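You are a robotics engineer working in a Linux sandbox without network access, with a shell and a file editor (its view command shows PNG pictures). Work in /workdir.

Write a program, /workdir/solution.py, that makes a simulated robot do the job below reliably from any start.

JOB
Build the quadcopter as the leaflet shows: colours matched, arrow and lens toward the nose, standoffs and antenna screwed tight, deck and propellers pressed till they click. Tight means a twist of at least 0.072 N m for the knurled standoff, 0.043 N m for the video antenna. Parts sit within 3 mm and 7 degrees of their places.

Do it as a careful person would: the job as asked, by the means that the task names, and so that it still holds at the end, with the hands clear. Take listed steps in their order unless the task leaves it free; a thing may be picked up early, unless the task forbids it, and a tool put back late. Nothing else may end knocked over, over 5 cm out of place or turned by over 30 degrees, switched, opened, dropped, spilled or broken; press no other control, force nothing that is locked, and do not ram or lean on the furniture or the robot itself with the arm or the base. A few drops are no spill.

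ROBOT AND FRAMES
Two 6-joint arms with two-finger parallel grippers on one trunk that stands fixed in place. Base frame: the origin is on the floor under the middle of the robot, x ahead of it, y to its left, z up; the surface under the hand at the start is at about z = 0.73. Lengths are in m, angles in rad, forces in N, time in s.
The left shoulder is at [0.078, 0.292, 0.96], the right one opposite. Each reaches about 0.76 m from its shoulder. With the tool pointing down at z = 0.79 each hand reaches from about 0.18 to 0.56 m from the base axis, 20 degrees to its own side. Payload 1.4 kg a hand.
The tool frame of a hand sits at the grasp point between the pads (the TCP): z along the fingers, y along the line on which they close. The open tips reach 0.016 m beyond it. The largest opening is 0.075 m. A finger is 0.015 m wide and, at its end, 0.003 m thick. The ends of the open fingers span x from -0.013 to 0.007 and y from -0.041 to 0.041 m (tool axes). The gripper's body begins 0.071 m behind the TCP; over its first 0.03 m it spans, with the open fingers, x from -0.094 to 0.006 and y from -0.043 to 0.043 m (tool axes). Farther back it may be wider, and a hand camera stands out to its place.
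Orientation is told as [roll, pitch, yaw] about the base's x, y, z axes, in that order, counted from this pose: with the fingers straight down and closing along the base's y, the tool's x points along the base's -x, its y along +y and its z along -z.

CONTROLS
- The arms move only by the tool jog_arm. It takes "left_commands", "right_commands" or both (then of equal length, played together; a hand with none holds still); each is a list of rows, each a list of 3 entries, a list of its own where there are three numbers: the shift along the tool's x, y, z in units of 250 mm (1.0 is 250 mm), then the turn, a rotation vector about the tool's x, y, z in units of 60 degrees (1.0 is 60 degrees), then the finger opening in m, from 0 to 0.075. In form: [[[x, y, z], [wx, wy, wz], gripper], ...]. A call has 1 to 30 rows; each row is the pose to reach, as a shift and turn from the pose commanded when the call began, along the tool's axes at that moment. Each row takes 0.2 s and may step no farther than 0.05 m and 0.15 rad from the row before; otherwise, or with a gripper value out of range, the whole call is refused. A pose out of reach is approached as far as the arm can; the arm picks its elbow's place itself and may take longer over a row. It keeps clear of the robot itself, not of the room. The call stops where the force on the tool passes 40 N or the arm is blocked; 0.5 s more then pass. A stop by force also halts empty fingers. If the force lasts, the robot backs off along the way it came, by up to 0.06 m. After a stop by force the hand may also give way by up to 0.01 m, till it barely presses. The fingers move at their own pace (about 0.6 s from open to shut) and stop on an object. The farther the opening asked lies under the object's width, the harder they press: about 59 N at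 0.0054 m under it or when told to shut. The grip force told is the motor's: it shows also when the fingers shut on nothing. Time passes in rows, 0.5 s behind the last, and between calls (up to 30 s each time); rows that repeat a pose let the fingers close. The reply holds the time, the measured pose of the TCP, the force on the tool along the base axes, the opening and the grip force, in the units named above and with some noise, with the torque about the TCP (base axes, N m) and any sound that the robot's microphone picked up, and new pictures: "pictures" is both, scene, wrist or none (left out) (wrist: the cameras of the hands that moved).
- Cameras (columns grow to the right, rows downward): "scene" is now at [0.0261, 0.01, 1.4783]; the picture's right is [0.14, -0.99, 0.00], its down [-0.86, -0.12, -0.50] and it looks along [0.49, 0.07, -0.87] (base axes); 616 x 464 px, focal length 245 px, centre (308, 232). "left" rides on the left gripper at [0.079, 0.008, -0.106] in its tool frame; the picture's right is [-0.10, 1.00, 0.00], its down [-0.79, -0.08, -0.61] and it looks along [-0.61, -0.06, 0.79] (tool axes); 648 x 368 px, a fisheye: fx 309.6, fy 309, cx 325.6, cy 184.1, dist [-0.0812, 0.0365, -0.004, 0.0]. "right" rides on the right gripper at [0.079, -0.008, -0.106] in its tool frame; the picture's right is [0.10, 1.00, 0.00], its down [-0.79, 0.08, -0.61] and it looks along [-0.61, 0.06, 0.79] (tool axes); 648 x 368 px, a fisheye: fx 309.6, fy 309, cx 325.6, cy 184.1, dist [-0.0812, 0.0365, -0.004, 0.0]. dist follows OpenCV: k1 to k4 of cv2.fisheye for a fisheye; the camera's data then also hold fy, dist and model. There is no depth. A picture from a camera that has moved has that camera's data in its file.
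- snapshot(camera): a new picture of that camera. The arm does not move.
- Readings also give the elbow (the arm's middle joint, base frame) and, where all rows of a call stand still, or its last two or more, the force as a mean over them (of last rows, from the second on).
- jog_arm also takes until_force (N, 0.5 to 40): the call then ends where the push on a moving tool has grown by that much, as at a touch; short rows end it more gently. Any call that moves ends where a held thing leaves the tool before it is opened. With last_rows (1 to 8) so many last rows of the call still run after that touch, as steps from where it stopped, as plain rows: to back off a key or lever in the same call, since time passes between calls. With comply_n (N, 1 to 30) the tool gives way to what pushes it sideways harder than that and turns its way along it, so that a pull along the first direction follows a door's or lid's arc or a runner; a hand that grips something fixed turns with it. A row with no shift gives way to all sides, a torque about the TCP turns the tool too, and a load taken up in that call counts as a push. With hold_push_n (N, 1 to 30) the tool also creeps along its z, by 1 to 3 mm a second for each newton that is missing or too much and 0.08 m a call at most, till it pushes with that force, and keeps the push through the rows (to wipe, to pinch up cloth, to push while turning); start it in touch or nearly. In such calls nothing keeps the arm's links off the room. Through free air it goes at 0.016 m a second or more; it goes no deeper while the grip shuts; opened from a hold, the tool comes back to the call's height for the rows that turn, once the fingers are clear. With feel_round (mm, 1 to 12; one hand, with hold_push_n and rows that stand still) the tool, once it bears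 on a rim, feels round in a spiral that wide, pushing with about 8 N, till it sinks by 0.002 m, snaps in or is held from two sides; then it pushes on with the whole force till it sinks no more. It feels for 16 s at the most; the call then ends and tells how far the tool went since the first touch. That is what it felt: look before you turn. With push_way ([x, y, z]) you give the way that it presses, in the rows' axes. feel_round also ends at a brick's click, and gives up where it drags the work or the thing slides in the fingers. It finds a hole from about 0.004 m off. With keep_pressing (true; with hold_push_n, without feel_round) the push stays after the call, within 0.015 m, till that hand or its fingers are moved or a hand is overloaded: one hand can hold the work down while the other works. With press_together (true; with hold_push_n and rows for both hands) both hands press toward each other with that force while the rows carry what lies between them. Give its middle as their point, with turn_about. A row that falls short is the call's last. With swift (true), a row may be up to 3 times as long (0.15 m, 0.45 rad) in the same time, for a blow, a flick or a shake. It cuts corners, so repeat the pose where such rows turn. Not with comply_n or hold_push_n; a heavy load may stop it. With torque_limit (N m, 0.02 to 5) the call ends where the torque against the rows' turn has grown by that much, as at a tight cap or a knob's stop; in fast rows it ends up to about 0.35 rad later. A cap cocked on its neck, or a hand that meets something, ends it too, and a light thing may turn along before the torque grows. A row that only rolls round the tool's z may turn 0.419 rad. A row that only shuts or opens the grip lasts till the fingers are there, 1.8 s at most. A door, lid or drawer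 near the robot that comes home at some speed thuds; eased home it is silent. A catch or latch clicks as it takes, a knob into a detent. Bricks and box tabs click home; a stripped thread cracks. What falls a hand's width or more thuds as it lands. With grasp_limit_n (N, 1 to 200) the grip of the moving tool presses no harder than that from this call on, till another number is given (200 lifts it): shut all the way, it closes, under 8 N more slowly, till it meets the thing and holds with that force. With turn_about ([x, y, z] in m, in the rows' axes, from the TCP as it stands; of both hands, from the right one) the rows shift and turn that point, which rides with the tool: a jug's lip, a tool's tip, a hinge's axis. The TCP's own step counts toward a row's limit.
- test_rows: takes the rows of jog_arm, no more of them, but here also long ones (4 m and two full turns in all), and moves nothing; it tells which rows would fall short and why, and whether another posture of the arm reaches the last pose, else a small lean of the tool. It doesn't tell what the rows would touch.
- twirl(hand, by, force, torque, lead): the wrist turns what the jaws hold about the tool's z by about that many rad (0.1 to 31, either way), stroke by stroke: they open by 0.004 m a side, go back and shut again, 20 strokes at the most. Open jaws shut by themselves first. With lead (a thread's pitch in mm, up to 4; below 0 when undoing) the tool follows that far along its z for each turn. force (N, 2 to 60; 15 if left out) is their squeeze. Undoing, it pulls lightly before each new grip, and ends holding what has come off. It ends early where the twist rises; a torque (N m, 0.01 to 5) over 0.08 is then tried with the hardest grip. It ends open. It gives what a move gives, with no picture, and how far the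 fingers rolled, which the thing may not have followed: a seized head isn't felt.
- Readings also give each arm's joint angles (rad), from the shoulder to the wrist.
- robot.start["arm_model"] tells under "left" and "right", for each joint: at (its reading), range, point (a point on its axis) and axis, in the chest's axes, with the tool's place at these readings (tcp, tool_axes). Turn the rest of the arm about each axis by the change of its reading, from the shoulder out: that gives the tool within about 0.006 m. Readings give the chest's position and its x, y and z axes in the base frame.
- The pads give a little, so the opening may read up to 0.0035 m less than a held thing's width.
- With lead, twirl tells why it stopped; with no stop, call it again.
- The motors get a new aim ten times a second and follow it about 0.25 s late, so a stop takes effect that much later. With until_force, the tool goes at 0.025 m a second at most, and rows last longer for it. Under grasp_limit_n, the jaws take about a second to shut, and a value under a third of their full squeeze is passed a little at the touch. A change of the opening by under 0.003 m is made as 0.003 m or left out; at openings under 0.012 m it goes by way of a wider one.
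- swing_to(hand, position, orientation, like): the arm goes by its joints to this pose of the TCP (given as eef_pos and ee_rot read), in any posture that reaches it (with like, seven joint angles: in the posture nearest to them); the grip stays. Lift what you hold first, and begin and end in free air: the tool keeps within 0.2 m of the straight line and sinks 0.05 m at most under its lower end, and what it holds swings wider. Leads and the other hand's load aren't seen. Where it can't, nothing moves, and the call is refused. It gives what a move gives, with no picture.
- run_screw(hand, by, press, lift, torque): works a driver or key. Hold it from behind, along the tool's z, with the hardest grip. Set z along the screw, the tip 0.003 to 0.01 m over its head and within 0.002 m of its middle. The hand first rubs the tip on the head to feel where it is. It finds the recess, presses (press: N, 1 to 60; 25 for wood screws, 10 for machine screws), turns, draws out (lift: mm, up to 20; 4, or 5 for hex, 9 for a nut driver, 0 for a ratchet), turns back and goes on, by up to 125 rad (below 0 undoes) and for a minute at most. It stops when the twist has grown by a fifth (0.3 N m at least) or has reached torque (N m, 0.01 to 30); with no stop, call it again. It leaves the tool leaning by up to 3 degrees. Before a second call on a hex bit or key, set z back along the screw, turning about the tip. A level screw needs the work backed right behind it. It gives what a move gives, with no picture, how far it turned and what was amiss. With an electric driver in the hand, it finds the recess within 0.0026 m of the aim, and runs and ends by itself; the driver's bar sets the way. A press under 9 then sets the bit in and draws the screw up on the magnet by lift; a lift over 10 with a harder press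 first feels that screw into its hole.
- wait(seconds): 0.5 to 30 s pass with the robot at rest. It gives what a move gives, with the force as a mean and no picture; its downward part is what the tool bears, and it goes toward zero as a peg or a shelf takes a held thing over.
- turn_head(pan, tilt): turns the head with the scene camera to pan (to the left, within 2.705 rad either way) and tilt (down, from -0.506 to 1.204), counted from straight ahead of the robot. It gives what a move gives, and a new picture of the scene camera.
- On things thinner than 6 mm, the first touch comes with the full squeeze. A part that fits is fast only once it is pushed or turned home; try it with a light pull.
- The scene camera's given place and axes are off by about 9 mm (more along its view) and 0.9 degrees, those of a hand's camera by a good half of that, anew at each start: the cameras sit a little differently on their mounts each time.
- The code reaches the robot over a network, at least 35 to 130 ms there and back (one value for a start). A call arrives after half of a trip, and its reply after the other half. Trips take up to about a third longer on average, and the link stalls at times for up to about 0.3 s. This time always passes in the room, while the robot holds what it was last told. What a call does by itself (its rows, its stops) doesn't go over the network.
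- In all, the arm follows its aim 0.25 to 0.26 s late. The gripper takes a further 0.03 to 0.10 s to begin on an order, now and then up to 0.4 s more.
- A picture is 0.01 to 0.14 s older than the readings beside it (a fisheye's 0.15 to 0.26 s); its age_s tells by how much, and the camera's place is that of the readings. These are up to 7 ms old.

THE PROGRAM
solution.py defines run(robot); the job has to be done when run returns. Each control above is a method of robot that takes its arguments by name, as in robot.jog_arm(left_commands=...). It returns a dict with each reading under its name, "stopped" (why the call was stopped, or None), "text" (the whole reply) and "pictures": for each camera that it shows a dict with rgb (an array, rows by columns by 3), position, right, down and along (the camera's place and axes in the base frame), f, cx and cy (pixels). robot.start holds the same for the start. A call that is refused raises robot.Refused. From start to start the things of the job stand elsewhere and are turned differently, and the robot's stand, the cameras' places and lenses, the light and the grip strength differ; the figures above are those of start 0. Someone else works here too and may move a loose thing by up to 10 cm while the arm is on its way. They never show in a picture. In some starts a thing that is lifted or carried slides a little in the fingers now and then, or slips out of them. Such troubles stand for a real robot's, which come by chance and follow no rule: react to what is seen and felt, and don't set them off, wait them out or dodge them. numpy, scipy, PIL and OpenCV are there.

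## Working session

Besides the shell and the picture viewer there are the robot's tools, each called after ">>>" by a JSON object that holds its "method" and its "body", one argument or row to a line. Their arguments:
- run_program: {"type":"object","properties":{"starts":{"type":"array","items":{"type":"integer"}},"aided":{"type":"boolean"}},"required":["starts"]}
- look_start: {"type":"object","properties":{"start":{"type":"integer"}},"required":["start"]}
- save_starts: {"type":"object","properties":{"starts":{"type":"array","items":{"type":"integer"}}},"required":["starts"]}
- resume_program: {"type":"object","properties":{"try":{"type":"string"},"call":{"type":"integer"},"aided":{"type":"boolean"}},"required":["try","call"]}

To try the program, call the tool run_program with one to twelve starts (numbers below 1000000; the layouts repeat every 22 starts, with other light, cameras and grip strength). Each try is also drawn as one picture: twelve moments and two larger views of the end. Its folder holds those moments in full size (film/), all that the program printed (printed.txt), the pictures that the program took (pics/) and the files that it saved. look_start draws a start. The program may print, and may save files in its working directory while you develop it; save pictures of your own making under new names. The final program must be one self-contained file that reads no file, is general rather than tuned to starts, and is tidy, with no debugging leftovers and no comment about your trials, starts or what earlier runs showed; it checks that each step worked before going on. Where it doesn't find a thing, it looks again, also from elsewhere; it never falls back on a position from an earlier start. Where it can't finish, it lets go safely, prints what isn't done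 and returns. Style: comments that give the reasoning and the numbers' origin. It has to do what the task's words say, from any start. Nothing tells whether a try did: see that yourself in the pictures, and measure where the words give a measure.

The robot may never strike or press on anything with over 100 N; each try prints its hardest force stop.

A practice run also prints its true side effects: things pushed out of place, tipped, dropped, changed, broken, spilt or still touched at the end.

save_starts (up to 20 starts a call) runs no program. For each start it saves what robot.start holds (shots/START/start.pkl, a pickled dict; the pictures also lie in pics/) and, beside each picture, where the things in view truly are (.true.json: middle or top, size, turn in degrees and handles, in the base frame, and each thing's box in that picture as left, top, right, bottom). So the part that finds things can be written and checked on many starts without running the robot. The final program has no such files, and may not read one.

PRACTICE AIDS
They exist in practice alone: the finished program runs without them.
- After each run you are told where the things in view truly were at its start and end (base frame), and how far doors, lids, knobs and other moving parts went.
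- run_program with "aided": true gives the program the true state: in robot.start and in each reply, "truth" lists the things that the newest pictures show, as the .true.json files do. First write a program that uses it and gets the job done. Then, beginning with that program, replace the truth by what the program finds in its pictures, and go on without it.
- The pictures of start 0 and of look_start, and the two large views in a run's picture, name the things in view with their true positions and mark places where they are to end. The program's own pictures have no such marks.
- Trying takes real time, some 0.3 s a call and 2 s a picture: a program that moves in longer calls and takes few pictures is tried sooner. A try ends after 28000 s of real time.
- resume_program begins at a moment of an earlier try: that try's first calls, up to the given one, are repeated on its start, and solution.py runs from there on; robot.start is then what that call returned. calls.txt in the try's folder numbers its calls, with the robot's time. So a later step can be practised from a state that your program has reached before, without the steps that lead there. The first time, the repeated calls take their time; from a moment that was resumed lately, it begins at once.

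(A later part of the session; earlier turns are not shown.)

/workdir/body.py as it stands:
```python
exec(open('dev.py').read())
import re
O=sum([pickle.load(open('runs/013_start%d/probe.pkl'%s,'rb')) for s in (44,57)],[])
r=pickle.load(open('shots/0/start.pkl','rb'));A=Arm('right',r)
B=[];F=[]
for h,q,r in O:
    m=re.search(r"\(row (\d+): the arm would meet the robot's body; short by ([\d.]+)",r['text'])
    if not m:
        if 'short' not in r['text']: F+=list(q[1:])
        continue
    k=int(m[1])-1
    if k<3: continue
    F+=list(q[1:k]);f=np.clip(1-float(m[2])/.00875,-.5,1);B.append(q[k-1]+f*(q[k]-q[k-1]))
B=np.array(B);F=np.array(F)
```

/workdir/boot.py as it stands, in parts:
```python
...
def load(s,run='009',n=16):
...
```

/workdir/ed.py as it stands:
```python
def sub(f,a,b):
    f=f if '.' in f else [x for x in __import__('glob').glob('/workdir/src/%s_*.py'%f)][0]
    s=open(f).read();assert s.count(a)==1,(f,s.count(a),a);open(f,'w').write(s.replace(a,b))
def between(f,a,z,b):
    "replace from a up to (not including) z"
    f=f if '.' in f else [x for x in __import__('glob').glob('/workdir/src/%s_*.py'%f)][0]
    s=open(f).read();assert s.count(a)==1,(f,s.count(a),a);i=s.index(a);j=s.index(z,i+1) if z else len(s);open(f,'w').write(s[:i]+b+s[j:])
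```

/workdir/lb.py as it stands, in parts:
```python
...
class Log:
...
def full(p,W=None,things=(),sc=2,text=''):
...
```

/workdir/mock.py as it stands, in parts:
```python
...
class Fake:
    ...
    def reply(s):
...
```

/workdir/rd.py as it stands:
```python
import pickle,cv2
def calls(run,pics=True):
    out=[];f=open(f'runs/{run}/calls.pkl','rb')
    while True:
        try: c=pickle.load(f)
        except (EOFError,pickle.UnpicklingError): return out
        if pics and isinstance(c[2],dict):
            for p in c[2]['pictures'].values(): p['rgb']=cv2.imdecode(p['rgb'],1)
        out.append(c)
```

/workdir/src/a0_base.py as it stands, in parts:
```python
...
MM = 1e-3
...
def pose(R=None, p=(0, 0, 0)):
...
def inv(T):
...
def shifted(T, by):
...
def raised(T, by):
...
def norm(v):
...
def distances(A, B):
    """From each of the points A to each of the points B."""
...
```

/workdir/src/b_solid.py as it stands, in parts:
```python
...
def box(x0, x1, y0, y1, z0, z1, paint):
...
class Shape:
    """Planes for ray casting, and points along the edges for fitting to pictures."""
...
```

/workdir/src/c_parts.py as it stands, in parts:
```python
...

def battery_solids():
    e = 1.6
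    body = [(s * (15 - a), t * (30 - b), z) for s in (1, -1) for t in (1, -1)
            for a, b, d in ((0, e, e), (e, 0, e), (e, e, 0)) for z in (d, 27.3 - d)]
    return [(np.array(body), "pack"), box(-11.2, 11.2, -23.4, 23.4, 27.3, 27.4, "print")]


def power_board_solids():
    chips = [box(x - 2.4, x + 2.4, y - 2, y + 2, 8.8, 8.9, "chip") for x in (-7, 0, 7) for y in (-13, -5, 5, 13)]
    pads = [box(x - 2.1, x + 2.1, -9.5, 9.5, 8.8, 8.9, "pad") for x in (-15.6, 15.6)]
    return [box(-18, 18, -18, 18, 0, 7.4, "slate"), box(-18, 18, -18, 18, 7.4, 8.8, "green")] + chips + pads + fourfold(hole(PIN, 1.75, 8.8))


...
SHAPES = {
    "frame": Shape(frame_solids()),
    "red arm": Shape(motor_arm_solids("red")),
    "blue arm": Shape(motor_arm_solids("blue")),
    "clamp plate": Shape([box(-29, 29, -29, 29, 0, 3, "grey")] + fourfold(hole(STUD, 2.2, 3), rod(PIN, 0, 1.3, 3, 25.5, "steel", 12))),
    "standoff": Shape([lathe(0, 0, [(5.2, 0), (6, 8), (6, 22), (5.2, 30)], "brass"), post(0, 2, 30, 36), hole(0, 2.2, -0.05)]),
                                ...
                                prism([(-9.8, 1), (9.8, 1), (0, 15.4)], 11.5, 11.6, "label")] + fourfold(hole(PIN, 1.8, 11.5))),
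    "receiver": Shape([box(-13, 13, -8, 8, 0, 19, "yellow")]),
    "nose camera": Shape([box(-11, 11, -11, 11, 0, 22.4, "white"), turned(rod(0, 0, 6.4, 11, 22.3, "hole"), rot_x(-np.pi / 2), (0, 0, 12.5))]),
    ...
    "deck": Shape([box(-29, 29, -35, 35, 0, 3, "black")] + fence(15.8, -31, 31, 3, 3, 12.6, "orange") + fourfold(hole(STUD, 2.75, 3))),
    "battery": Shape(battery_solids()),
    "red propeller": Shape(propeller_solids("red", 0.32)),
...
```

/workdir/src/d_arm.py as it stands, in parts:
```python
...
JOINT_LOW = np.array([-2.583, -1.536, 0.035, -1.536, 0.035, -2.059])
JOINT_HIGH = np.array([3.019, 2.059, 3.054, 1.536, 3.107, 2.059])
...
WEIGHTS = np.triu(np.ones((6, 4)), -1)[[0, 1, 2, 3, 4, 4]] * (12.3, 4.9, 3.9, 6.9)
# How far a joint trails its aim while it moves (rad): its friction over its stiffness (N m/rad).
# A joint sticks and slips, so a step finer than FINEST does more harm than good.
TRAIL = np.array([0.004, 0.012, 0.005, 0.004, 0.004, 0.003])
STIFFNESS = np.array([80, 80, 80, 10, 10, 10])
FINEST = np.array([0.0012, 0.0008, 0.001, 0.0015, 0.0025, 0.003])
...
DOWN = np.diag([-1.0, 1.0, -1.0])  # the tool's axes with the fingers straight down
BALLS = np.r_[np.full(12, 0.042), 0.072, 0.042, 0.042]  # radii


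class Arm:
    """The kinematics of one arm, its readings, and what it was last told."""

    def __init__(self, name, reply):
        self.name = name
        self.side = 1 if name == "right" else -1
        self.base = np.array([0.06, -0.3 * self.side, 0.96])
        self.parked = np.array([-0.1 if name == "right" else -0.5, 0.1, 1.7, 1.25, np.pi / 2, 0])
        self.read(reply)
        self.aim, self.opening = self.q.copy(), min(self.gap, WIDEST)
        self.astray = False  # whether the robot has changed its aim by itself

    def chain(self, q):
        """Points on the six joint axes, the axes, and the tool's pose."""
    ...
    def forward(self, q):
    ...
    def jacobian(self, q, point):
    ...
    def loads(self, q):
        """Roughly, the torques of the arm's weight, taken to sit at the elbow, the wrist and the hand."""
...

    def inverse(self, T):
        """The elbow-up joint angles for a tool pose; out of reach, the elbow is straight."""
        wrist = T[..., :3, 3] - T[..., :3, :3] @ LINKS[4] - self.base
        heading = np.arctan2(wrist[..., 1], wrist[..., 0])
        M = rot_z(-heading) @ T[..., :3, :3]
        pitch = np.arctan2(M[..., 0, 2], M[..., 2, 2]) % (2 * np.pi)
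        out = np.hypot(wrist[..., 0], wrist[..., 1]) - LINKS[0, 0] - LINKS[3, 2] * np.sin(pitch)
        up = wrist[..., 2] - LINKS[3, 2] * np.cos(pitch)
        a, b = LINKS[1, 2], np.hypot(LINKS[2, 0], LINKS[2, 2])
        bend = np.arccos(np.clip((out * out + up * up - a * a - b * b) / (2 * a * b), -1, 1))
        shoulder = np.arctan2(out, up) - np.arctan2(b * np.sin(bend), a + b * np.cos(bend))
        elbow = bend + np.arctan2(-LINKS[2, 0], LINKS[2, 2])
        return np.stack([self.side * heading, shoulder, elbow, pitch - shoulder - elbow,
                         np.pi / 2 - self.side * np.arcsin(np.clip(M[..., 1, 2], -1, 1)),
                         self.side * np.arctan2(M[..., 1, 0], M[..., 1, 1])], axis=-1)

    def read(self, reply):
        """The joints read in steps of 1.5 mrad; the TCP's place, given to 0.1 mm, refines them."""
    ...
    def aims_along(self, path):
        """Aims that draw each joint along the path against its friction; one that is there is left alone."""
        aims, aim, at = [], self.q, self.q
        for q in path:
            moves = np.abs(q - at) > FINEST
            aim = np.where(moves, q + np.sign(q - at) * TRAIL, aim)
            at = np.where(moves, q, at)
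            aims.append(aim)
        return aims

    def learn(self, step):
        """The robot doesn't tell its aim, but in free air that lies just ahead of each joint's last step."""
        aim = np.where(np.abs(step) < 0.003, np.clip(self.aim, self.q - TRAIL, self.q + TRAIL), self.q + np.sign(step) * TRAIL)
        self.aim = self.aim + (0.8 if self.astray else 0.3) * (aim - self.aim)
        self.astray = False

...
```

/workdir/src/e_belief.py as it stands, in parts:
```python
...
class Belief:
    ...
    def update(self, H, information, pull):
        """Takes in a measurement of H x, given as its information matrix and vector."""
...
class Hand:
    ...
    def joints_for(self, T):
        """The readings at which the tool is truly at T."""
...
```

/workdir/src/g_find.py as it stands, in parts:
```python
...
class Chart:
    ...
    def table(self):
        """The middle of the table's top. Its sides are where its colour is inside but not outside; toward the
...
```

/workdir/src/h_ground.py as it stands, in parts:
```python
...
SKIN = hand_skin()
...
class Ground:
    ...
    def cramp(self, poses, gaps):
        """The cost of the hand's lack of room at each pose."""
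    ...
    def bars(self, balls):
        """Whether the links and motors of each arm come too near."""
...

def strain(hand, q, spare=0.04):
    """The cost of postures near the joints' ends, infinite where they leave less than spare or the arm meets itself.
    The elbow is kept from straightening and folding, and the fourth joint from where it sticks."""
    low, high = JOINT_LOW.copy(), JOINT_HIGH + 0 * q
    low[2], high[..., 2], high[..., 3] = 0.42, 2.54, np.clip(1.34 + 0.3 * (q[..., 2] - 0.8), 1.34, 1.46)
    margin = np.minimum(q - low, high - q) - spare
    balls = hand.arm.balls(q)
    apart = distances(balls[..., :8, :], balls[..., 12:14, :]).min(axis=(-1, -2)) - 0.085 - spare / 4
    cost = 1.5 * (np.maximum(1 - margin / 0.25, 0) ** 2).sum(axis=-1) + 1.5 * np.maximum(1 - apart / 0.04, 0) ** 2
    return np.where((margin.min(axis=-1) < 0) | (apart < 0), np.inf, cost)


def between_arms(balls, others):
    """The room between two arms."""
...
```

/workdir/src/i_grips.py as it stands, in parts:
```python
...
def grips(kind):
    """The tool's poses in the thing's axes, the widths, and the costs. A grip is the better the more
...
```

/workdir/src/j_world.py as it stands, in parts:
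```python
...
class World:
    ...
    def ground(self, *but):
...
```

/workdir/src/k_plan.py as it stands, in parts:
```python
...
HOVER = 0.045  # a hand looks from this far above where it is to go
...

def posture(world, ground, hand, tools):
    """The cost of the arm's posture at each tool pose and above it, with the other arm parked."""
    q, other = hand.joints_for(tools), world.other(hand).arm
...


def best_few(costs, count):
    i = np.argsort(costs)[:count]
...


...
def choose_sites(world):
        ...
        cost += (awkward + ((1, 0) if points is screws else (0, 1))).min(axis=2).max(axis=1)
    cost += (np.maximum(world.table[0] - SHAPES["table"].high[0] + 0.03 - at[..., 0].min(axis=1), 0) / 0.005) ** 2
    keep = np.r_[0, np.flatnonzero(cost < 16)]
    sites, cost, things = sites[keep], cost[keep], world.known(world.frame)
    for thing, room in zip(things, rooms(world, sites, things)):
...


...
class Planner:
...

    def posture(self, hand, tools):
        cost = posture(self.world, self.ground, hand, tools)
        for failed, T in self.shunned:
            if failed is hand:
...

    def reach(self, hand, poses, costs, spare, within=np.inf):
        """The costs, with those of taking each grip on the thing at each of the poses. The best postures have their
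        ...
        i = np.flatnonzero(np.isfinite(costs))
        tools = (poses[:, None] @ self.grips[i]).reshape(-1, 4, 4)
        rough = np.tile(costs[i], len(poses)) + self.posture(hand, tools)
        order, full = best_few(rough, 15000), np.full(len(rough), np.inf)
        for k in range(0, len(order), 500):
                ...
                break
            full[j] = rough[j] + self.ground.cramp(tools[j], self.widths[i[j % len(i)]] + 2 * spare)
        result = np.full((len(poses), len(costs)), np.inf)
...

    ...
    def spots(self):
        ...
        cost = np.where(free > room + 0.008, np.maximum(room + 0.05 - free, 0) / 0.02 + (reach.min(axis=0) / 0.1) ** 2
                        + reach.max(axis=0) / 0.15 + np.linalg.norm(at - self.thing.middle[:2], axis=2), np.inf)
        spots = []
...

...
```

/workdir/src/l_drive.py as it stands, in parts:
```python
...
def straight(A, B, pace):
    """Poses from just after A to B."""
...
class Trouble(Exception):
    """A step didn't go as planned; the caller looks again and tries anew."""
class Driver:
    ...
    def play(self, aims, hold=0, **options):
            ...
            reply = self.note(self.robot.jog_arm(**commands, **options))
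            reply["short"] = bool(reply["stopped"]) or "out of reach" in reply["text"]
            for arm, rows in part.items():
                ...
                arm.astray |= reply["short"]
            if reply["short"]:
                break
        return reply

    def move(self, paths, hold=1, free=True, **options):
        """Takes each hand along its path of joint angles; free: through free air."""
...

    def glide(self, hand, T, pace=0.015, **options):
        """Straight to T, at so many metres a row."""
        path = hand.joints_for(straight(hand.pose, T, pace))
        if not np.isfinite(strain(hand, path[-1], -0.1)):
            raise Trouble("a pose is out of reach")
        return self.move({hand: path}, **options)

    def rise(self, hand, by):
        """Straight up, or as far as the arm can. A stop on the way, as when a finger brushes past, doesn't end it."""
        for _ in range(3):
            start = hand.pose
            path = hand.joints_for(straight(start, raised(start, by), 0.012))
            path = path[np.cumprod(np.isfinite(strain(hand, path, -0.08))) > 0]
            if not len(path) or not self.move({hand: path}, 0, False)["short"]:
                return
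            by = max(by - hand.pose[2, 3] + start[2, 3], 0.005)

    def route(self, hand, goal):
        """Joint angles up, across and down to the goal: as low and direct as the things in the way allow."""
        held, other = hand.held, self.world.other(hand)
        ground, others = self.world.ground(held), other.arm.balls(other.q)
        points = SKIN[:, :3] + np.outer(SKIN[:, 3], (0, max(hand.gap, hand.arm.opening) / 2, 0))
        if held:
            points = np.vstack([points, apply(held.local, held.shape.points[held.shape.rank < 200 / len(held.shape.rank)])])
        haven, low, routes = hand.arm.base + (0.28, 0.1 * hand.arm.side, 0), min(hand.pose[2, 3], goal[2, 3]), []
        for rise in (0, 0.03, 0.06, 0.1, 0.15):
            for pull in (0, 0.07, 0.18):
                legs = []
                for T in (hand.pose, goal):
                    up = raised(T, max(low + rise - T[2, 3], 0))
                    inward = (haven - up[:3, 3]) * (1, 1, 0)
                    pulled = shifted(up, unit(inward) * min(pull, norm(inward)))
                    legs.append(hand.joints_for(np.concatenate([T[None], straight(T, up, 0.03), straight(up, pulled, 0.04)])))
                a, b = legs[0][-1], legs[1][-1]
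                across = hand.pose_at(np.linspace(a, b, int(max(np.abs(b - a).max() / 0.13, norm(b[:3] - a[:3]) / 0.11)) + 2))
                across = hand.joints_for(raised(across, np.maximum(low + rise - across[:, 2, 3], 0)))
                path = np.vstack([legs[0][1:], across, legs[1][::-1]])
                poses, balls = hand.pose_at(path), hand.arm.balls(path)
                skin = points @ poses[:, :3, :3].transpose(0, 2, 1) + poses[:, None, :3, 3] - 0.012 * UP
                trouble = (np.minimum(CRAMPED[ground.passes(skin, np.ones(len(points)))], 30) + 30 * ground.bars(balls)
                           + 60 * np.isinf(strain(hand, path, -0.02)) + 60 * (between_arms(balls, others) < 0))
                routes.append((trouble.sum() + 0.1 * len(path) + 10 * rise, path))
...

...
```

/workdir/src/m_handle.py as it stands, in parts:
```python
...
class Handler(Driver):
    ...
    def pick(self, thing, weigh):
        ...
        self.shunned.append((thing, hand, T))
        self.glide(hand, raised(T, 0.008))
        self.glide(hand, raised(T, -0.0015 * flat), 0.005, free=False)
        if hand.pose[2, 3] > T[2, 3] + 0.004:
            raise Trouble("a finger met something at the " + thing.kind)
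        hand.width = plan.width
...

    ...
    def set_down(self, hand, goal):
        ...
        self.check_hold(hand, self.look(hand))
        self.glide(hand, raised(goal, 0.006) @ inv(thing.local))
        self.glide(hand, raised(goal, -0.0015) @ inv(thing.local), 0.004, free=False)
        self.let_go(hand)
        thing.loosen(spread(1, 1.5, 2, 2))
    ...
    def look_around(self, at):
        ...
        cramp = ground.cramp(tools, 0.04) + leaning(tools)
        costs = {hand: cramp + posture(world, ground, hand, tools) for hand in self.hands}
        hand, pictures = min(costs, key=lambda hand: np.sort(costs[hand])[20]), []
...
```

```bash
cd /workdir; cat > t5.py <<'E'
from rd import calls
for run,a,b in (('012_start44',440,470),('012_start46',315,340)):
    C=calls(run,False);C=[c for c in C if isinstance(c[2],dict)]
    print([ (c[5],c[0],len(c[2].get('truth') or [])) for c in C if a<=c[5]<=b])
    print('cpu',C[-1][4]-C[0][4],'wall',C[-1][3]-C[0][3],'clock',[c[2]['clock'] for c in C if 'clock' in c[2]][-1],'pics',sum(c[0]=='snapshot' for c in C))
    print(list(C[0][2].keys()))
for c in calls('012_start44',False):
    if c[0]=='twirl': print(c[2]['text'][:1500]);break
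E
./py t5.py; ls runs/012_start44/pics | tail -5; ls runs; grep -n twirl runs/012_start44/calls.txt | head
```

```text
[(440, 'jog_arm', 0), (441, 'wait', 0), (442, 'snapshot', 0), (443, 'jog_arm', 0), (444, 'jog_arm', 0), (445, 'jog_arm', 0), (446, 'jog_arm', 0), (447, 'jog_arm', 0), (448, 'wait', 0), (449, 'snapshot', 0), (450, 'jog_arm', 0), (451, 'jog_arm', 0), (452, 'snapshot', 0), (453, 'jog_arm', 0), (454, 'snapshot', 0), (455, 'jog_arm', 0), (456, 'twirl', 0), (457, 'snapshot', 0), (458, 'twirl', 0), (459, 'snapshot', 0), (460, 'jog_arm', 0), (461, 'wait', 0), (462, 'snapshot', 0)]
cpu 165.178840336 wall 3173.3257672786713 clock 1059.6 pics 117
['stopped', 'text', 'clock', 'left_eef_pos', 'left_ee_rot', 'left_ft_force', 'left_wrist_torque', 'left_finger_gap', 'left_finger_force', 'left_joint angles', 'left_elbow', 'right_eef_pos', 'right_ee_rot', 'right_ft_force', 'right_wrist_torque', 'right_finger_gap', 'right_finger_force', 'right_joint angles', 'right_elbow', 'chest position', 'chest axes', 'head pan, tilt', 'pictures', 'arm_model']
[(315, 'snapshot', 0), (316, 'jog_arm', 0), (317, 'jog_arm', 0), (318, 'jog_arm', 0), (319, 'jog_arm', 0), (320, 'jog_arm', 0), (321, 'snapshot', 0), (322, 'jog_arm', 0), (323, 'jog_arm', 0), (324, 'jog_arm', 0), (325, 'snapshot', 0), (326, 'jog_arm', 0), (327, 'snapshot', 0), (328, 'jog_arm', 0), (329, 'twirl', 0), (330, 'snapshot', 0), (331, 'twirl', 0), (332, 'snapshot', 0), (333, 'jog_arm', 0), (334, 'wait', 0), (335, 'snapshot', 0), (336, 'jog_arm', 0), (337, 'jog_arm', 0), (338, 'jog_arm', 0), (339, 'jog_arm', 0), (340, 'jog_arm', 0)]
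cpu 170.346486578 wall 3002.1028718948364 clock 1054.4 pics 104
['stopped', 'text', 'clock', 'left_eef_pos', 'left_ee_rot', 'left_ft_force', 'left_wrist_torque', 'left_finger_gap', 'left_finger_force', 'left_joint angles', 'left_elbow', 'right_eef_pos', 'right_ee_rot', 'right_ft_force', 'right_wrist_torque', 'right_finger_gap', 'right_finger_force', 'right_joint angles', 'right_elbow', 'chest position', 'chest axes', 'head pan, tilt', 'pictures', 'arm_model']
clock: 984.7
left_eef_pos: [0.3665, 0.162, 0.8232]
left_ee_rot: [-0.106, 0.009, -2.121]
left_ft_force: [-0.2, -0.4, -0.5]
left_mean force: [0.13, 0.5, 0.3]
left_wrist_torque: [0.02, 0.03, 0.0]
left_finger_gap: 0.0244
left_finger_force: 1.0
left_joint angles: [0.559, 0.487, 0.0, 1.871, 0.888, 1.58, -1.562]
left_elbow: [0.182, 0.224, 1.1929]
right_eef_pos: [0.3366, -0.3277, 0.9835]
right_ee_rot: [0.005, -0.105, -0.096]
right_ft_force: [0.5, -1.2, 0.3]
right_mean force: [0.63, -0.01, 0.0]
right_wrist_torque: [0.01, -0.01, 0.01]
right_finger_gap: 0.0207
right_finger_force: 0.0
right_joint angles: [-0.103, 0.093, 0.0, 1.7, 1.243, 1.564, -0.005]
right_elbow: [0.1039, -0.3049, 1.2229]
chest position: [-0.0003, 0.0, 0.9601]
chest axes: [[1.0, 0.0, 0.0], [0.0, 1.0, 0.0], [0.0, 0.0, 1.0]]
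head pan, tilt: [0.19, 1.047]
fingers rolled: 6.004
strokes: 5
505_left.png
508_left.json
508_left.png
511_left.json
511_left.png
002_start1
003_start0
004_start7
005_start12
005_start34
005_start56
006_start7
007_start0
007_start1
007_start10
007_start11
007_start2
007_start3
007_start4
007_start5
007_start6
007_start7
007_start8
007_start9
008_start1
008_start11
008_start5
009_start44
009_start45
009_start46
009_start47
009_start48
009_start49
009_start57
009_start58
009_start59
009_start60
009_start61
009_start62
010_start44
010_start57
010_start58
010_start62
011_start1
012_start44
012_start45
012_start46
012_start49
012_start57
012_start58
012_start60
012_start61
013_start44
013_start57
456:456 984.7 s twirl
458:458 1054.9 s twirl
```

```bash
cd /workdir; cat lag.py | head -30; cat > t5.py <<'E'
exec(open('lb.py').read())
X=[];Y=[]
for run in ('012_44','012_58','012_46','012_57'):
    L=Log(run)
    for n,label,st in L.S:
        if not label.startswith('look'): continue
        h=L.W.hands[label=='look right'];vars(h.arm).update(st[4][label=='look right']);a=h.arm
        p=a.forward(a.q)[:3,3];tau=a.jacobian(a.q,p).T@np.r_[a.force,a.torque]
        X.append(a.aim-a.q);Y.append(-tau/STIFFNESS)
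X=np.array(X);Y=np.array(Y)
for j in range(6): print(j,'sd lag %.4f sd wrench %.4f corr %.2f slope %.2f mean %.4f %.4f'%(X[:,j].std(),Y[:,j].std(),np.corrcoef(X[:,j],Y[:,j])[0,1],np.polyfit(X[:,j],Y[:,j],1)[0],X[:,j].mean(),Y[:,j].mean()))
E
./py t5.py
```

```text
exec(open('lb.py').read())
def lags(run):
    C=calls(run,False);out=[];arms={n:Arm(n,C[0][2]) for n in('left','right')};cmd={n:a.forward(a.q) for n,a in arms.items()};hist={n:[a.q] for n,a in arms.items()}
    for i,c in enumerate(C[1:],1):
        name,kw,r=c[:3]
        if name=='snapshot': continue
        if not isinstance(r,dict) or r['stopped'] or 'out of reach' in r['text'] or name=='twirl' or 'hold_push_n' in kw: break
        for n,a in arms.items():
            q0=a.q;a.read(r);rows=kw.get(n+'_commands')
            if not rows: continue
            P=np.array([cmd[n]@pose(rot_of(np.array(w)*60*DEG),np.array(s)*.25) for s,w,g in rows]);cmd[n]=P[-1];hist[n]+=list(a.inverse(P))
            q=a.q;k=i+1
            while k<len(C) and C[k][0]=='wait': a.read(C[k][2]);k+=1
            H=np.array(hist[n][-12:]);d=np.diff(H,axis=0);last=np.array([next((x for x in d[::-1,j] if abs(x)>1e-4),0) for j in range(6)])
            out.append(dict(run=run,n=i,q=a.q,creep=a.q-q,step=a.q-q0,lag=hist[n][-1]-a.q,last=last,load=a.loads(a.q),F=a.force,tau=a.jacobian(a.q,a.forward(a.q)[:3,3]).T@np.r_[a.force,a.torque],mean=n+"_mean force" in r,z=a.forward(a.q)[2,3],rows=len(rows),hand=n,waited=k>i+1,gap=a.gap))
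    return out
0 sd lag 0.0037 sd wrench 0.0029 corr 0.17 slope 0.14 mean -0.0005 0.0003
1 sd lag 0.0161 sd wrench 0.0155 corr 0.09 slope 0.09 mean 0.0005 0.0004
2 sd lag 0.0149 sd wrench 0.0094 corr 0.21 slope 0.13 mean -0.0034 -0.0009
3 sd lag 0.0190 sd wrench 0.0453 corr 0.08 slope 0.20 mean 0.0045 -0.0103
4 sd lag 0.0050 sd wrench 0.0095 corr -0.04 slope -0.09 mean -0.0002 0.0002
5 sd lag 0.0048 sd wrench 0.0059 corr 0.21 slope 0.26 mean 0.0006 -0.0002
```

```bash
cd /workdir; for s in 57 58 45 46; do grep -E "STEP (deck|.*prop)|press|hop.*|SOUND" runs/012_start$s/log.txt | awk '/STEP/{f=1} f' | sed 's/ dq.*//' | cut -d' ' -f1,3- | sed 's/  */ /g' | cut -c1-110 | head -32; done; grep -A3 -B6 "lean 5 \[" runs/012_start4[46]/log.txt | grep hop
```

```text
178 STEP deck
191 hop 0 aim [0.0 0.0] landed [-2.1 1.7 -7.2]
193 press 6 [-25.2 10.4 -20.8][2.0 5.7 0.1] F [1.0 0.6 1.3] [-0.01 0.01 0.00]
194 press 12 [-26.1 9.0 -21.7][1.8 5.7 0.1] F [-0.3 -0.2 8.1] [-0.23 -0.01 -0.02]
195 press 18 [-26.9 9.6 -22.7][1.6 6.0 0.3] F [-1.1 0.6 10.9] [-0.32 -0.05 -0.05]
196 press 24 [-28.7 9.3 -24.5][1.3 6.4 0.4] F [-1.2 2.0 16.8] [-0.44 -0.14 -0.02]
197 press 30 [-31.4 10.1 -27.7][1.4 6.7 0.4] F [-0.2 0.3 21.1] [-0.30 -0.24 0.01]
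203 STEP deck
244 STEP deck
259 hop 0 aim [0.0 0.0] landed [0.5 -0.1 -4.7]
261 press 6 [0.1 1.4 0.7][0.2 -0.2 0.0] F [0.4 -0.9 6.0] [-0.07 0.12 0.01]
262 press 12 [-1.0 2.3 -0.2][0.9 -0.1 0.1] F [-0.6 -2.6 10.4] [-0.07 0.03 0.03]
263 SOUND heard: snap
263 press 18 [-1.3 2.1 -1.8][1.2 0.1 0.1] F [-2.2 -5.5 15.6] [-0.11 0.04 0.11]
264 press 24 [-1.3 2.4 -2.3][1.8 0.1 0.0] F [-3.5 -8.0 21.3] [-0.07 0.04 0.16]
265 press 30 [-1.5 2.9 -4.1][2.1 0.6 -0.1] F [-7.2 -12.7 27.1] [-0.07 -0.14 0.12]
291 SOUND heard: thud
204 STEP deck
216 hop 0 aim [0.0 0.0] landed [0.6 -0.2 -4.3]
218 press 6 [1.2 0.3 0.2][-0.5 -0.1 0.2] F [0.0 -0.4 6.5] [-0.07 0.00 -0.02]
219 press 12 [1.4 0.2 -0.4][-0.5 -0.2 0.1] F [0.2 0.3 13.5] [-0.05 0.04 -0.02]
220 SOUND heard: snap
220 press 18 [1.7 0.2 -1.8][-0.6 -0.4 0.0] F [3.1 1.6 18.3] [-0.19 0.35 -0.01]
221 press 24 [2.0 -0.2 -2.3][-0.6 -0.5 0.0] F [0.7 1.2 24.2] [-0.12 0.11 -0.01]
222 press 30 [1.6 -1.0 -3.8][-0.7 -0.3 -0.0] F [-0.9 0.2 29.3] [-0.17 0.07 -0.01]
241 hop 0 aim [0.0 0.0] landed [-0.2 0.2 -6.7]
335 STEP red propeller
336 STEP red propeller
339 STEP red propeller
340 STEP red propeller
343 STEP blue propeller
354 STEP blue propeller
369 hop 0 aim [0.0 0.0] landed [-1.9 3.9 -0.4]
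371 hop 1 aim [0.0 0.0] landed [-1.4 3.0 -0.4]
374 hop 2 aim [0.0 0.0] landed [-1.5 3.0 -0.3]
376 hop 3 aim [0.0 0.0] landed [-1.2 0.7 -5.5]
378 press 6 [-0.9 -0.7 1.4][-0.2 0.2 -0.2] F [-0.6 1.3 5.6] [-0.06 0.00 0.00]
379 press 12 [-1.4 -0.6 0.4][-0.1 0.2 -0.3] F [-0.5 1.5 10.9] [-0.05 0.00 -0.09]
380 SOUND heard: snap
380 press 18 [-1.4 -1.3 -1.5][0.4 0.6 -0.3] F [-0.5 1.3 16.2] [-0.15 -0.12 -0.02]
381 press 24 [-1.4 -1.6 -2.5][0.7 0.9 -0.3] F [-0.3 1.4 22.0] [-0.19 -0.10 0.03]
382 press 30 [-1.7 -1.6 -3.2][1.2 1.1 -0.2] F [-0.1 1.3 27.8] [-0.23 -0.10 0.01]
388 STEP blue propeller
424 STEP blue propeller
runs/012_start44/log.txt-451 948    hop 0 aim [0.0 0.0] landed [-0.0 -0.5 -2.4]
runs/012_start46/log.txt-324 655    hop 3 aim [-0.2 -0.5] landed [1.0 -0.2 -2.5]
```

```bash
cd /workdir; for s in 44 57 46 58 45 49; do echo "== $s"; grep -E "STEP|hop|lowered|sits|TROUBLE.*(sit|go on)" runs/012_start$s/log.txt | cut -d' ' -f3- | sed 's/  */ /g; s/^ //; s/hop [0-9]* aim \[[^]]*\] landed //; s/ F .*//; s/STEP /\n/; s/lowered/L/' | tr '\n' ' ' | sed -E 's/ (red arm|blue arm|clamp plate|power board|flight controller|receiver|nose camera|antenna|deck|battery|standoff|red propeller|blue propeller) /\n\1 /g' | grep '\[' | cut -c1-420; done
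```

```text
== 44
red arm [0.4 0.9 -6.0] L 1.2 sits [0.2 -0.1 0.8][-0.2 -0.0 0.2] 
red arm [0.0 -1.2 -0.8] [-0.4 -0.9 -1.0] [-1.1 -0.6 -5.8] L 0.1 sits [0.1 -0.6 2.2][0.3 -0.0 0.0] 
blue arm [-1.9 -0.7 0.5] [-0.2 -0.6 -5.5] L 1.6 sits [-0.1 -0.3 2.3][-0.2 0.3 -0.0] 
blue arm [0.4 -0.2 -1.8] [-0.3 0.6 -5.3] L 0.4 sits [-0.2 -0.5 0.9][0.8 0.3 -0.1] 
clamp plate [2.5 -0.7 -0.7] [2.1 -0.0 -0.8] [1.4 -1.2 -0.8] [2.8 -0.4 -0.8] [1.0 -0.3 -2.4] [-0.1 -0.5 -3.6] L 0.7 sits [0.7 0.3 1.1][-1.4 -0.0 -0.2] 
power board [0.1 0.1 -5.1] L 0.3 sits [-0.3 -0.0 0.8][1.3 1.0 -0.2] 
flight controller [-1.9 -0.3 0.1] [-0.7 -0.4 -5.1] L -0.1 sits [-0.0 0.4 0.3][0.8 -0.0 0.3] 
receiver [-0.1 0.1 -1.9] [0.3 -1.0 -2.0] [0.4 -1.0 -2.8] L 5.0 [-0.0 -0.6 -2.9] L 4.7 [-0.5 -0.3 -2.9] L 4.7 
nose camera [-0.5 0.2 -1.8] [0.2 -0.7 -1.6] [0.8 -1.1 -3.5] L -1.0 sits [0.6 -1.0 -0.9][-0.8 -0.4 -0.3] 
antenna [-0.0 -0.5 -2.4] sits [0.4 1.2 5.5][-1.8 0.4 -0.3] TROUBLE the
== 57
red arm [-0.2 1.2 -5.3] L 0.9 sits [-0.5 0.4 0.6][-0.0 -0.0 -0.2] 
red arm [0.2 -0.1 -4.0] L 1.7 sits [-0.1 -0.6 1.4][-0.2 0.6 0.3] 
blue arm [-0.8 0.9 -5.3] L 1.1 sits [-0.2 0.2 0.8][0.7 -0.4 0.4] 
blue arm [-0.6 0.1 -3.7] L -1.1 sits [-0.7 2.3 2.1][-3.8 -1.8 2.0] TROUBLE the
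blue arm [0.5 -0.1 -5.4] L 0.5 sits [-0.4 0.2 2.5][0.7 0.1 -0.3] 
deck [-2.1 1.7 -7.2] 
== 46
red arm [-1.8 -0.3 0.1] [-2.9 -1.4 0.2] [-2.5 -1.2 -0.2] [-1.4 -1.0 -0.3] [2.3 2.6 -0.8] [-0.0 0.5 -2.5] L 0.0 sits [0.7 0.7 0.2][0.1 0.3 0.4] 
blue arm [1.7 1.9 -0.0] [0.7 1.5 -0.4] [-1.0 1.3 -3.9] L 0.1 sits [0.2 1.1 1.4][-0.9 0.8 0.6] 
blue arm [-0.9 1.3 -8.0] L 1.1 sits [-1.3 0.7 2.8][0.3 -0.2 -0.3] TROUBLE the
receiver [-1.9 -0.0 -2.1] [-1.3 -0.5 -1.9] 
nose camera [0.7 1.3 -1.1] [-0.1 0.3 -4.7] L -0.4 sits [0.3 0.7 -0.7][-0.3 0.5 0.1] 
antenna [0.3 0.4 1.8] [0.4 0.5 1.9] [2.0 0.6 1.4] [1.0 -0.2 -2.5] sits [-0.5 -1.4 6.2][0.8 -1.0 -2.0] TROUBLE the
blue propeller [-1.9 3.9 -0.4] [-1.4 3.0 -0.4] [-1.5 3.0 -0.3] [-1.2 0.7 -5.5] 
== 58
red arm [1.5 1.1 0.6] [-0.1 1.5 0.9] [1.7 0.2 0.8] [2.9 -1.1 0.9] [2.4 -1.9 0.5] [3.0 -1.7 0.3] [1.4 -3.0 0.0] [2.4 -1.9 0.0] [1.7 -1.3 -0.2] [0.9 -0.9 -0.1] [0.9 -2.1 0.0] [0.9 -0.5 0.4] TROUBLE the
red arm [-1.0 -0.1 -6.1] L 1.6 sits [0.3 -0.7 1.6][-0.4 0.7 -0.2] 
red arm [1.4 -0.4 -0.4] [-0.7 -0.8 -4.7] L 0.9 sits [-0.5 -1.6 2.0][-0.6 0.5 0.0] 
blue arm [4.2 -2.3 1.2] [2.9 -2.1 0.7] [2.9 -2.6 0.6] [3.4 -2.5 1.0] [3.1 -2.4 0.6] [-0.8 -0.3 -6.5] L 1.1 sits [-0.5 0.5 2.7][-0.2 0.4 0.4] 
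blue arm [-0.6 0.4 -7.2] L 1.6 sits [-0.1 0.6 1.1][0.8 -0.0 0.3] 
clamp plate [-0.0 0.2 -5.6] L 0.9 sits [0.8 0.5 1.0][-0.5 0.9 -0.2] 
deck [0.5 -0.1 -4.7] sits [0.1 1.9 -0.6][-1.0 0.3 -0.1] 
== 45
blue arm [0.4 0.9 0.3] [-0.9 0.7 -6.6] L 9.8 [-0.2 2.1 0.4] [-1.5 0.6 -5.8] L 10.7 [0.8 0.6 -5.3] L 11.2 sits [-3.2 2.2 12.4][-0.6 0.4 0.1] TROUBLE the
clamp plate [1.2 -1.3 -3.9] L 1.1 sits [0.3 -0.9 1.9][1.0 1.2 -0.2] 
deck [0.6 -0.2 -4.3] sits [0.3 1.0 1.9][-2.7 0.4 -0.6] 
battery [-0.2 0.2 -6.7] L 0.6 sits [-0.2 0.1 -0.4][0.5 1.1 -0.3] 
== 49
red arm [0.0 -0.2 -5.4] L 0.9 sits [-0.1 0.1 2.0][0.6 -0.3 -0.2] 
red arm [-0.0 -0.1 -5.0] L 0.8 sits [0.1 0.5 1.0][0.4 0.3 0.1] 
blue arm [-0.4 -0.9 0.3] [-0.2 -1.3 0.8] 
```

```bash
cd /workdir; cat > t5.py <<'E'
from rd import calls
import glob
for run in ['010_start44','010_start58','011_start1','009_start44']:
    C=calls(run,False);C=[c for c in C if isinstance(c[2],dict)]
    T=[(i,c[0],len(c[2].get('truth') or [])) for i,c in enumerate(C)]
    print(run,len(C),[t for t in T if t[2]][-6:])
    for c in C[::-1]:
        if c[2].get('truth'): print(c[2]['truth']);break
E
./py t5.py | cut -c1-2500; python3 -c "
import json
for t in json.load(open('shots/0/pics/000_scene.true.json'))['things']: print(t)" | cut -c1-260
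```

```text
010_start44 262 []
010_start58 176 []
011_start1 82 []
009_start44 33 []
{'name': 'quadcopter frame', 'centre': [0.419, 0.08, 0.745], 'size': [0.064, 0.166, 0.031], 'yaw': -93.0, 'tilt': 0, 'foot_top_z': [0.73, 0.761], 'box': [289, 218, 311, 262]}
{'name': 'red motor arm', 'centre': [0.675, 0.516, 0.748], 'size': [0.131, 0.029, 0.048], 'yaw': 172.0, 'tilt': 8, 'foot_top_z': [0.715, 0.781], 'box': [190, 166, 210, 185]}
{'name': 'blue motor arm', 'centre': [0.35, 0.376, 0.748], 'size': [0.131, 0.029, 0.048], 'yaw': -159.0, 'tilt': 8, 'foot_top_z': [0.715, 0.781], 'box': [203, 233, 215, 266]}
{'name': 'red motor arm', 'centre': [0.476, 0.194, 0.748], 'size': [0.131, 0.029, 0.048], 'yaw': 89.0, 'tilt': 8, 'foot_top_z': [0.715, 0.781], 'box': [252, 213, 289, 228]}
{'name': 'blue motor arm', 'centre': [0.64, 0.386, 0.748], 'size': [0.131, 0.029, 0.048], 'yaw': 4.0, 'tilt': 8, 'foot_top_z': [0.715, 0.781]}
{'name': 'arm clamp plate', 'centre': [0.364, 0.192, 0.743], 'size': [0.058, 0.058, 0.026], 'yaw': 51.0, 'tilt': 0, 'foot_top_z': [0.73, 0.755], 'box': [253, 241, 277, 263]}
{'name': 'green power board', 'centre': [0.322, -0.055, 0.734], 'size': [0.036, 0.036, 0.009], 'yaw': -119.0, 'tilt': 0, 'foot_top_z': [0.73, 0.739], 'box': [329, 264, 345, 279]}
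{'name': 'flight controller', 'centre': [0.627, -0.334, 0.736], 'size': [0.036, 0.036, 0.012], 'yaw': 48.0, 'tilt': 0, 'foot_top_z': [0.73, 0.742], 'box': [409, 198, 424, 210]}
{'name': 'nose camera', 'centre': [0.604, 0.027, 0.741], 'size': [0.022, 0.033, 0.023], 'yaw': 72.0, 'tilt': 0, 'foot_top_z': [0.73, 0.753], 'box': [317, 193, 325, 202]}
{'name': 'radio receiver', 'centre': [0.455, -0.052, 0.739], 'size': [0.026, 0.016, 0.019], 'yaw': 136.0, 'tilt': 0, 'foot_top_z': [0.73, 0.749], 'box': [335, 230, 344, 240]}
{'name': 'small flight battery', 'centre': [0.298, -0.157, 0.743], 'size': [0.03, 0.06, 0.027], 'yaw': 56.0, 'tilt': 0, 'foot_top_z': [0.73, 0.757], 'box': [360, 271, 379, 292]}
{'name': 'red propeller', 'centre': [0.353, 0.442, 0.739], 'size': [0.124, 0.016, 0.018], 'yaw': -4.0, 'tilt': 0, 'foot_top_z': [0.73, 0.748], 'box': [184, 230, 200, 262]}
{'name': 'blue propeller', 'centre': [0.344, 0.529, 0.739], 'size': [0.124, 0.016, 0.018], 'yaw': -45.0, 'tilt': 0, 'foot_top_z': [0.73, 0.748], 'box': [149, 235, 184, 256]}
{'name': 'red propeller', 'centre': [0.476, 0.395, 0.739], 'size': [0.124, 0.016, 0.018], 'yaw': -121.0, 'tilt': 0, 'foot_top_z': [0.73, 0.748]}
{'name': 'blue propeller', 'centre': [0.649, 0.464, 0.739], 'size': [0.124, 0.016, 0.018], 'yaw': 177.0, 'tilt': 0, 'foot_top_z': [0.73, 0.748], 'box': [207, 172, 217, 192]}
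{'name': 'knurled standoff', 'centre': [0.659, -0.233, 0.736], 'size': [0.012, 0.012, 0.036], 'yaw': -136.0, 'tilt': 90, 'foot_top_z': [0.728, 0.743]}
```

```bash
cd /workdir; cp -r src src_bak3; cat > e1.py <<'E'
from ed import *
# ---- arm
between('d','# How far a joint trails','STIFFNESS =','''# How far a joint trails its aim while it moves (rad): its friction over its stiffness (N m/rad). The shoulder's
# friction grows with its load (rad for each N m). A joint sticks and slips, so a step finer than FINEST does more harm than good.
TRAIL = np.array([0.004, 0.0046, 0.005, 0.004, 0.004, 0.003])
TRAIL_BY_LOAD = np.array([0, 0.0009, 0, 0, 0, 0])
''')
sub('d','''BALLS = np.r_[np.full(12, 0.042), 0.072, 0.042, 0.042]  # radii
''','''BALLS = np.r_[np.full(12, 0.042), 0.072, 0.042, 0.042]  # radii
# The robot refuses poses at which it would meet itself. By test_rows, it takes its hand as these balls (place in
# the tool's axes, and radius), and its trunk ends in a shelf with this front and top. That is true to 4 mm.
HAND_BALLS = np.array([(83, 0, -127, 25), (-45, 0, -115, 53)] + [
    (x, side * y, z, r) for side in (1, -1) for x, y, z, r in ((-86, 55, -62, 19), (-2, 38, 0, 20), (-2, 52, -56, 22), (-36, 28, -59, 46))]) * MM
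SHELF = (0.156, 0.857)
''')
sub('d','''    def inverse(self, T):''','''    def clearance(self, q, gap):
        """The room between the hand and the robot's own upper arm and trunk."""
        T, links = self.forward(q), self.balls(q)
        at = HAND_BALLS[:, :3] @ T[..., :3, :3].swapaxes(-1, -2) + T[..., None, :3, 3]
        at += np.sign(HAND_BALLS[:, 1:2]) * (T[..., :3, 1] * np.maximum(np.asarray(gap)[..., None] - 0.04, 0) / 2)[..., None, :]
        shelf = np.linalg.norm(np.maximum(np.concatenate([at, links[..., 9:12, :]], axis=-2)[..., ::2] - SHELF, 0), axis=-1)
        own = distances(links[..., :8, :], at).min(axis=-2) - BALLS[0] - HAND_BALLS[:, 3]
        return np.minimum(own.min(axis=-1), (shelf - np.r_[HAND_BALLS[:, 3], BALLS[9:12]]).min(axis=-1))

    def trail(self, q):
        return TRAIL + TRAIL_BY_LOAD * np.abs(self.loads(q))

    def inverse(self, T):''')
sub('d','''        for q in path:
            moves = np.abs(q - at) > FINEST
            aim = np.where(moves, q + np.sign(q - at) * TRAIL, aim)''','''        for q, trail in zip(path, self.trail(np.array(path))):
            moves = np.abs(q - at) > FINEST
            aim = np.where(moves, q + np.sign(q - at) * trail, aim)''')
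between('d','        aim = np.where(np.abs(step) < 0.003','        self.astray = False\n\n    def fill','''        trail = self.trail(self.q)
        miss = np.where(np.abs(step) < 0.003, np.clip(self.aim, self.q - trail, self.q + trail), self.q + np.sign(step) * trail) - self.aim
        self.aim = self.aim + np.clip(np.abs(miss) / 0.012, 0.8 if self.astray else 0.3, 0.8) * miss
''')
sub('d',"        self.astray = False  # whether the robot has changed its aim by itself\n","        self.astray = False  # whether the robot has changed its aim by itself\n        self.wary = 0.0  # more room to keep from the robot's own body, after it has refused a pose\n")
between('h','def strain(','def between_arms','''def joint_bounds(q):
    """The elbow is kept from straightening and folding, and the fourth joint from where it sticks."""
    low, high = JOINT_LOW + 0 * q, JOINT_HIGH + 0 * q
    low[..., 2], high[..., 2], high[..., 3] = 0.42, 2.54, np.clip(1.34 + 0.3 * (q[..., 2] - 0.8), 1.34, 1.46)
    return low, high


def strain(hand, q, gap, spare=0.04):
    """The costs of postures near the joints' ends or the robot's body, infinite where they leave less than spare (rad)."""
    low, high = joint_bounds(q)
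    margin = np.minimum(q - low, high - q) - spare
    cost, i = np.full(len(q), np.inf), np.flatnonzero(margin.min(axis=1) > 0)
    apart = hand.arm.clearance(q[i], np.broadcast_to(gap, len(q))[i]) - 0.008 - spare / 10 - hand.arm.wary
    cost[i] = 1.5 * (np.maximum(1 - margin[i] / 0.25, 0) ** 2).sum(axis=1) + np.where(apart < 0, np.inf, 1.5 * np.maximum(1 - apart / 0.03, 0) ** 2)
    return cost


''')
# ---- plans
between('k','def posture(','def best_few','''def posture(world, ground, hand, tools, gaps):
    """The cost of the arm's posture at each tool pose and above it, with the other arm parked."""
    q, other, gaps = hand.joints_for(tools), world.other(hand).arm, np.broadcast_to(gaps, len(tools))
    cost = strain(hand, q, gaps)
    i = np.flatnonzero(np.isfinite(cost))
    balls = hand.arm.balls(q[i])
    cost[i] = np.maximum(cost[i], strain(hand, hand.joints_for(raised(tools[i], HOVER)), gaps[i]))
    cost[i[ground.bars(balls) | (between_arms(balls, other.balls(other.parked)) < 0.01)]] = np.inf
    return cost


''')
sub('k','''    def posture(self, hand, tools):
        cost = posture(self.world, self.ground, hand, tools)
''','''    def posture(self, hand, tools, gaps):
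        cost = np.concatenate([posture(self.world, self.ground, hand, tools[k:k + 4000], gaps[k:k + 4000]) for k in range(0, len(tools) + 1, 4000)])
''')
sub('k','''        tools = (poses[:, None] @ self.grips[i]).reshape(-1, 4, 4)
        rough = np.tile(costs[i], len(poses)) + self.posture(hand, tools)
''','''        tools, gaps = (poses[:, None] @ self.grips[i]).reshape(-1, 4, 4), np.tile(self.widths[i], len(poses)) + 2 * spare
        rough = np.tile(costs[i], len(poses)) + self.posture(hand, tools, gaps)
''')
sub('k',"self.ground.cramp(tools[j], self.widths[i[j % len(i)]] + 2 * spare)","self.ground.cramp(tools[j], gaps[j])")
sub('k',"    cost += (np.maximum(world.table[0] - SHAPES[\"table\"].high[0] + 0.03 - at[..., 0].min(axis=1), 0) / 0.005) ** 2\n",
"""    cost += (np.maximum(world.table[0] - SHAPES["table"].high[0] + 0.03 - at[..., 0].min(axis=1), 0) / 0.005) ** 2
    cost += (np.maximum(SHELF[0] + 0.125 - at[..., 0].min(axis=1), 0) / 0.012) ** 2
""")
sub('k','''                        + reach.max(axis=0) / 0.15 + np.linalg''','''                        + (np.maximum(SHELF[0] + 0.19 - at[..., 0], 0) / 0.05) ** 2 + reach.max(axis=0) / 0.15 + np.linalg''')
# ---- driving
between('l','            reply["short"] = bool','            if reply["short"]:\n                break','''            refused = "out of reach" in reply["text"] or "robot's body" in (reply["stopped"] or "")
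            reply["short"] = bool(reply["stopped"]) or refused
            for arm, rows in part.items():
                arm.aim = arm.q.copy() if reply["short"] else rows[-1]
                arm.astray |= reply["short"]
                arm.wary += 0.003 * refused
''')
between('l','    def glide(','    def route(','''    def glide(self, hand, T, pace=0.015, **options):
        """Straight to T, at so many metres a row."""
        path = hand.joints_for(straight(hand.pose, T, pace))
        if np.isinf(strain(hand, path[-1:], hand.gap, -0.1)[0]):
            raise Trouble("a pose is out of reach")
        return self.move({hand: path}, **options)

    def close_in(self, hand, T):
        """Straight to T through free air. Where the arm ends well off, its aim is corrected and it goes on."""
        for pace in (0.015, 0.004):
            self.glide(hand, T, pace)
            if norm(hand.pose[:3, 3] - T[:3, 3]) < 0.0022:
                return
            hand.arm.astray = True

    def descend(self, hand, T, within=0.0015):
        """The last few mm down to T, where something may be in the way. Friction may hold the arm short of it; it is then
        aimed lower by as much, which is about 0.6 N for each mm. Tells how far above T it ends."""
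        lower = 0.0
        for _ in range(3):
            self.glide(hand, raised(T, -lower), 0.004, free=False)
            short = hand.pose[2, 3] - T[2, 3]
            lower += min(short, 0.004)
            if short < within:
                break
        return short

    def rise(self, hand, by):
        """Straight up as far as the joints allow. A stop on the way, as when a finger brushes past, doesn't end it;
        the hand then also moves away from the robot's body."""
        goal = raised(hand.pose, by)
        for _ in range(3):
            path = hand.joints_for(straight(hand.pose, goal, 0.012))
            low, high = joint_bounds(path)
            if not self.move({hand: np.clip(path, low - 0.06, high + 0.06)}, 0, False)["short"]:
                return
            goal = shifted(goal, (0.01 * (hand.arm.clearance(hand.q, hand.gap) < 0.01), 0, 0))

''')
sub('l','''        points = SKIN[:, :3] + np.outer(SKIN[:, 3], (0, max(hand.gap, hand.arm.opening) / 2, 0))
''','''        gap = max(hand.gap, hand.arm.opening)
        points = SKIN[:, :3] + np.outer(SKIN[:, 3], (0, gap / 2, 0))
''')
sub('l','''60 * np.isinf(strain(hand, path, -0.02)) + 60 * (between_arms(balls, others) < 0))''','''60 * np.isinf(strain(hand, path, gap, -0.02)) + 60 * (between_arms(balls, others) < 0))''')
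sub('l','''haven, low, routes = hand.arm.base + (0.28, 0.1 * hand.arm.side, 0)''','''haven, low, routes = hand.arm.base + (0.31, 0.1 * hand.arm.side, 0)''')
sub('m','cramp + posture(world, ground, hand, tools) for','cramp + posture(world, ground, hand, tools, 0.04) for')
between('m','        self.glide(hand, raised(T, 0.008))','            raise Trouble("a finger met','''        self.close_in(hand, raised(T, 0.008))
        if self.descend(hand, raised(T, -0.0015 * flat), 0.0015 + 0.001 * flat) > 0.003 + 0.0015 * flat:
''')
sub('m','''        self.glide(hand, raised(goal, 0.006) @ inv(thing.local))
        self.glide(hand, raised(goal, -0.0015) @ inv(thing.local), 0.004, free=False)
''','''        self.close_in(hand, raised(goal, 0.007) @ inv(thing.local))
        self.descend(hand, raised(goal, -0.002) @ inv(thing.local), 0.003)
''')
between('c','def battery_solids','def power_board_solids','''def bevelled(x, y, height, e, paint):
    return np.array([(s * (x - a), t * (y - b), z) for s in (1, -1) for t in (1, -1)
                     for a, b, d in ((0, e, e), (e, 0, e), (e, e, 0)) for z in (d, height - d)]), paint


''')
sub('c','Shape(battery_solids())','Shape([bevelled(15, 30, 27.3, 1.6, "pack"), box(-11.2, 11.2, -23.4, 23.4, 27.3, 27.4, "print")])')
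sub('c','Shape([box(-13, 13, -8, 8, 0, 19, "yellow")])','Shape([bevelled(13, 8, 19, 0.8, "yellow")])')
E
./py e1.py; cat > t5.py <<'E'
exec(open('body.py').read())
for nm,Q in (('B',B),('F',F)):
    c=A.clearance(Q,.04)/MM;print(nm,len(c),np.percentile(c,[0,1,5,25,50,75,95,99,100]))
print(set(h for h,q,r in O))
E
./py t5.py
```

```text
B 613 [-27.67 -14.7   -7.19  -2.31  -0.85   0.73   5.78   8.08   9.85]
F 14473 [-28.87  -2.56   4.62  31.92  64.58  92.55 119.64 133.09 148.49]
{'right', 'left'}Traceback (most recent call last):
  File "/workdir/e1.py", line 58, in <module>
    between('k','def posture(','def best_few','''def posture(world, ground, hand, tools, gaps):
    ~~~~~~~^^^^^^^^^^^^^^^^^^^^^^^^^^^^^^^^^^^^^^^^^^^^^^^^^^^^^^^^^^^^^^^^^^^^^^^^^^^^^^^^^^^^
        """The cost of the arm's posture at each tool pose and above it, with the other arm parked."""
        ^^^^^^^^^^^^^^^^^^^^^^^^^^^^^^^^^^^^^^^^^^^^^^^^^^^^^^^^^^^^^^^^^^^^^^^^^^^^^^^^^^^^^^^^^^^^^^
    ...<8 lines>...
    
    
    ''')
    ^^^^
  File "/workdir/ed.py", line 7, in between
    s=open(f).read();assert s.count(a)==1,(f,s.count(a),a);i=s.index(a);j=s.index(z,i+1) if z else len(s);open(f,'w').write(s[:i]+b+s[j:])
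                            ^^^^^^^^^^^^^
AssertionError: ('/workdir/src/k_plan.py', 2, 'def posture(')
```

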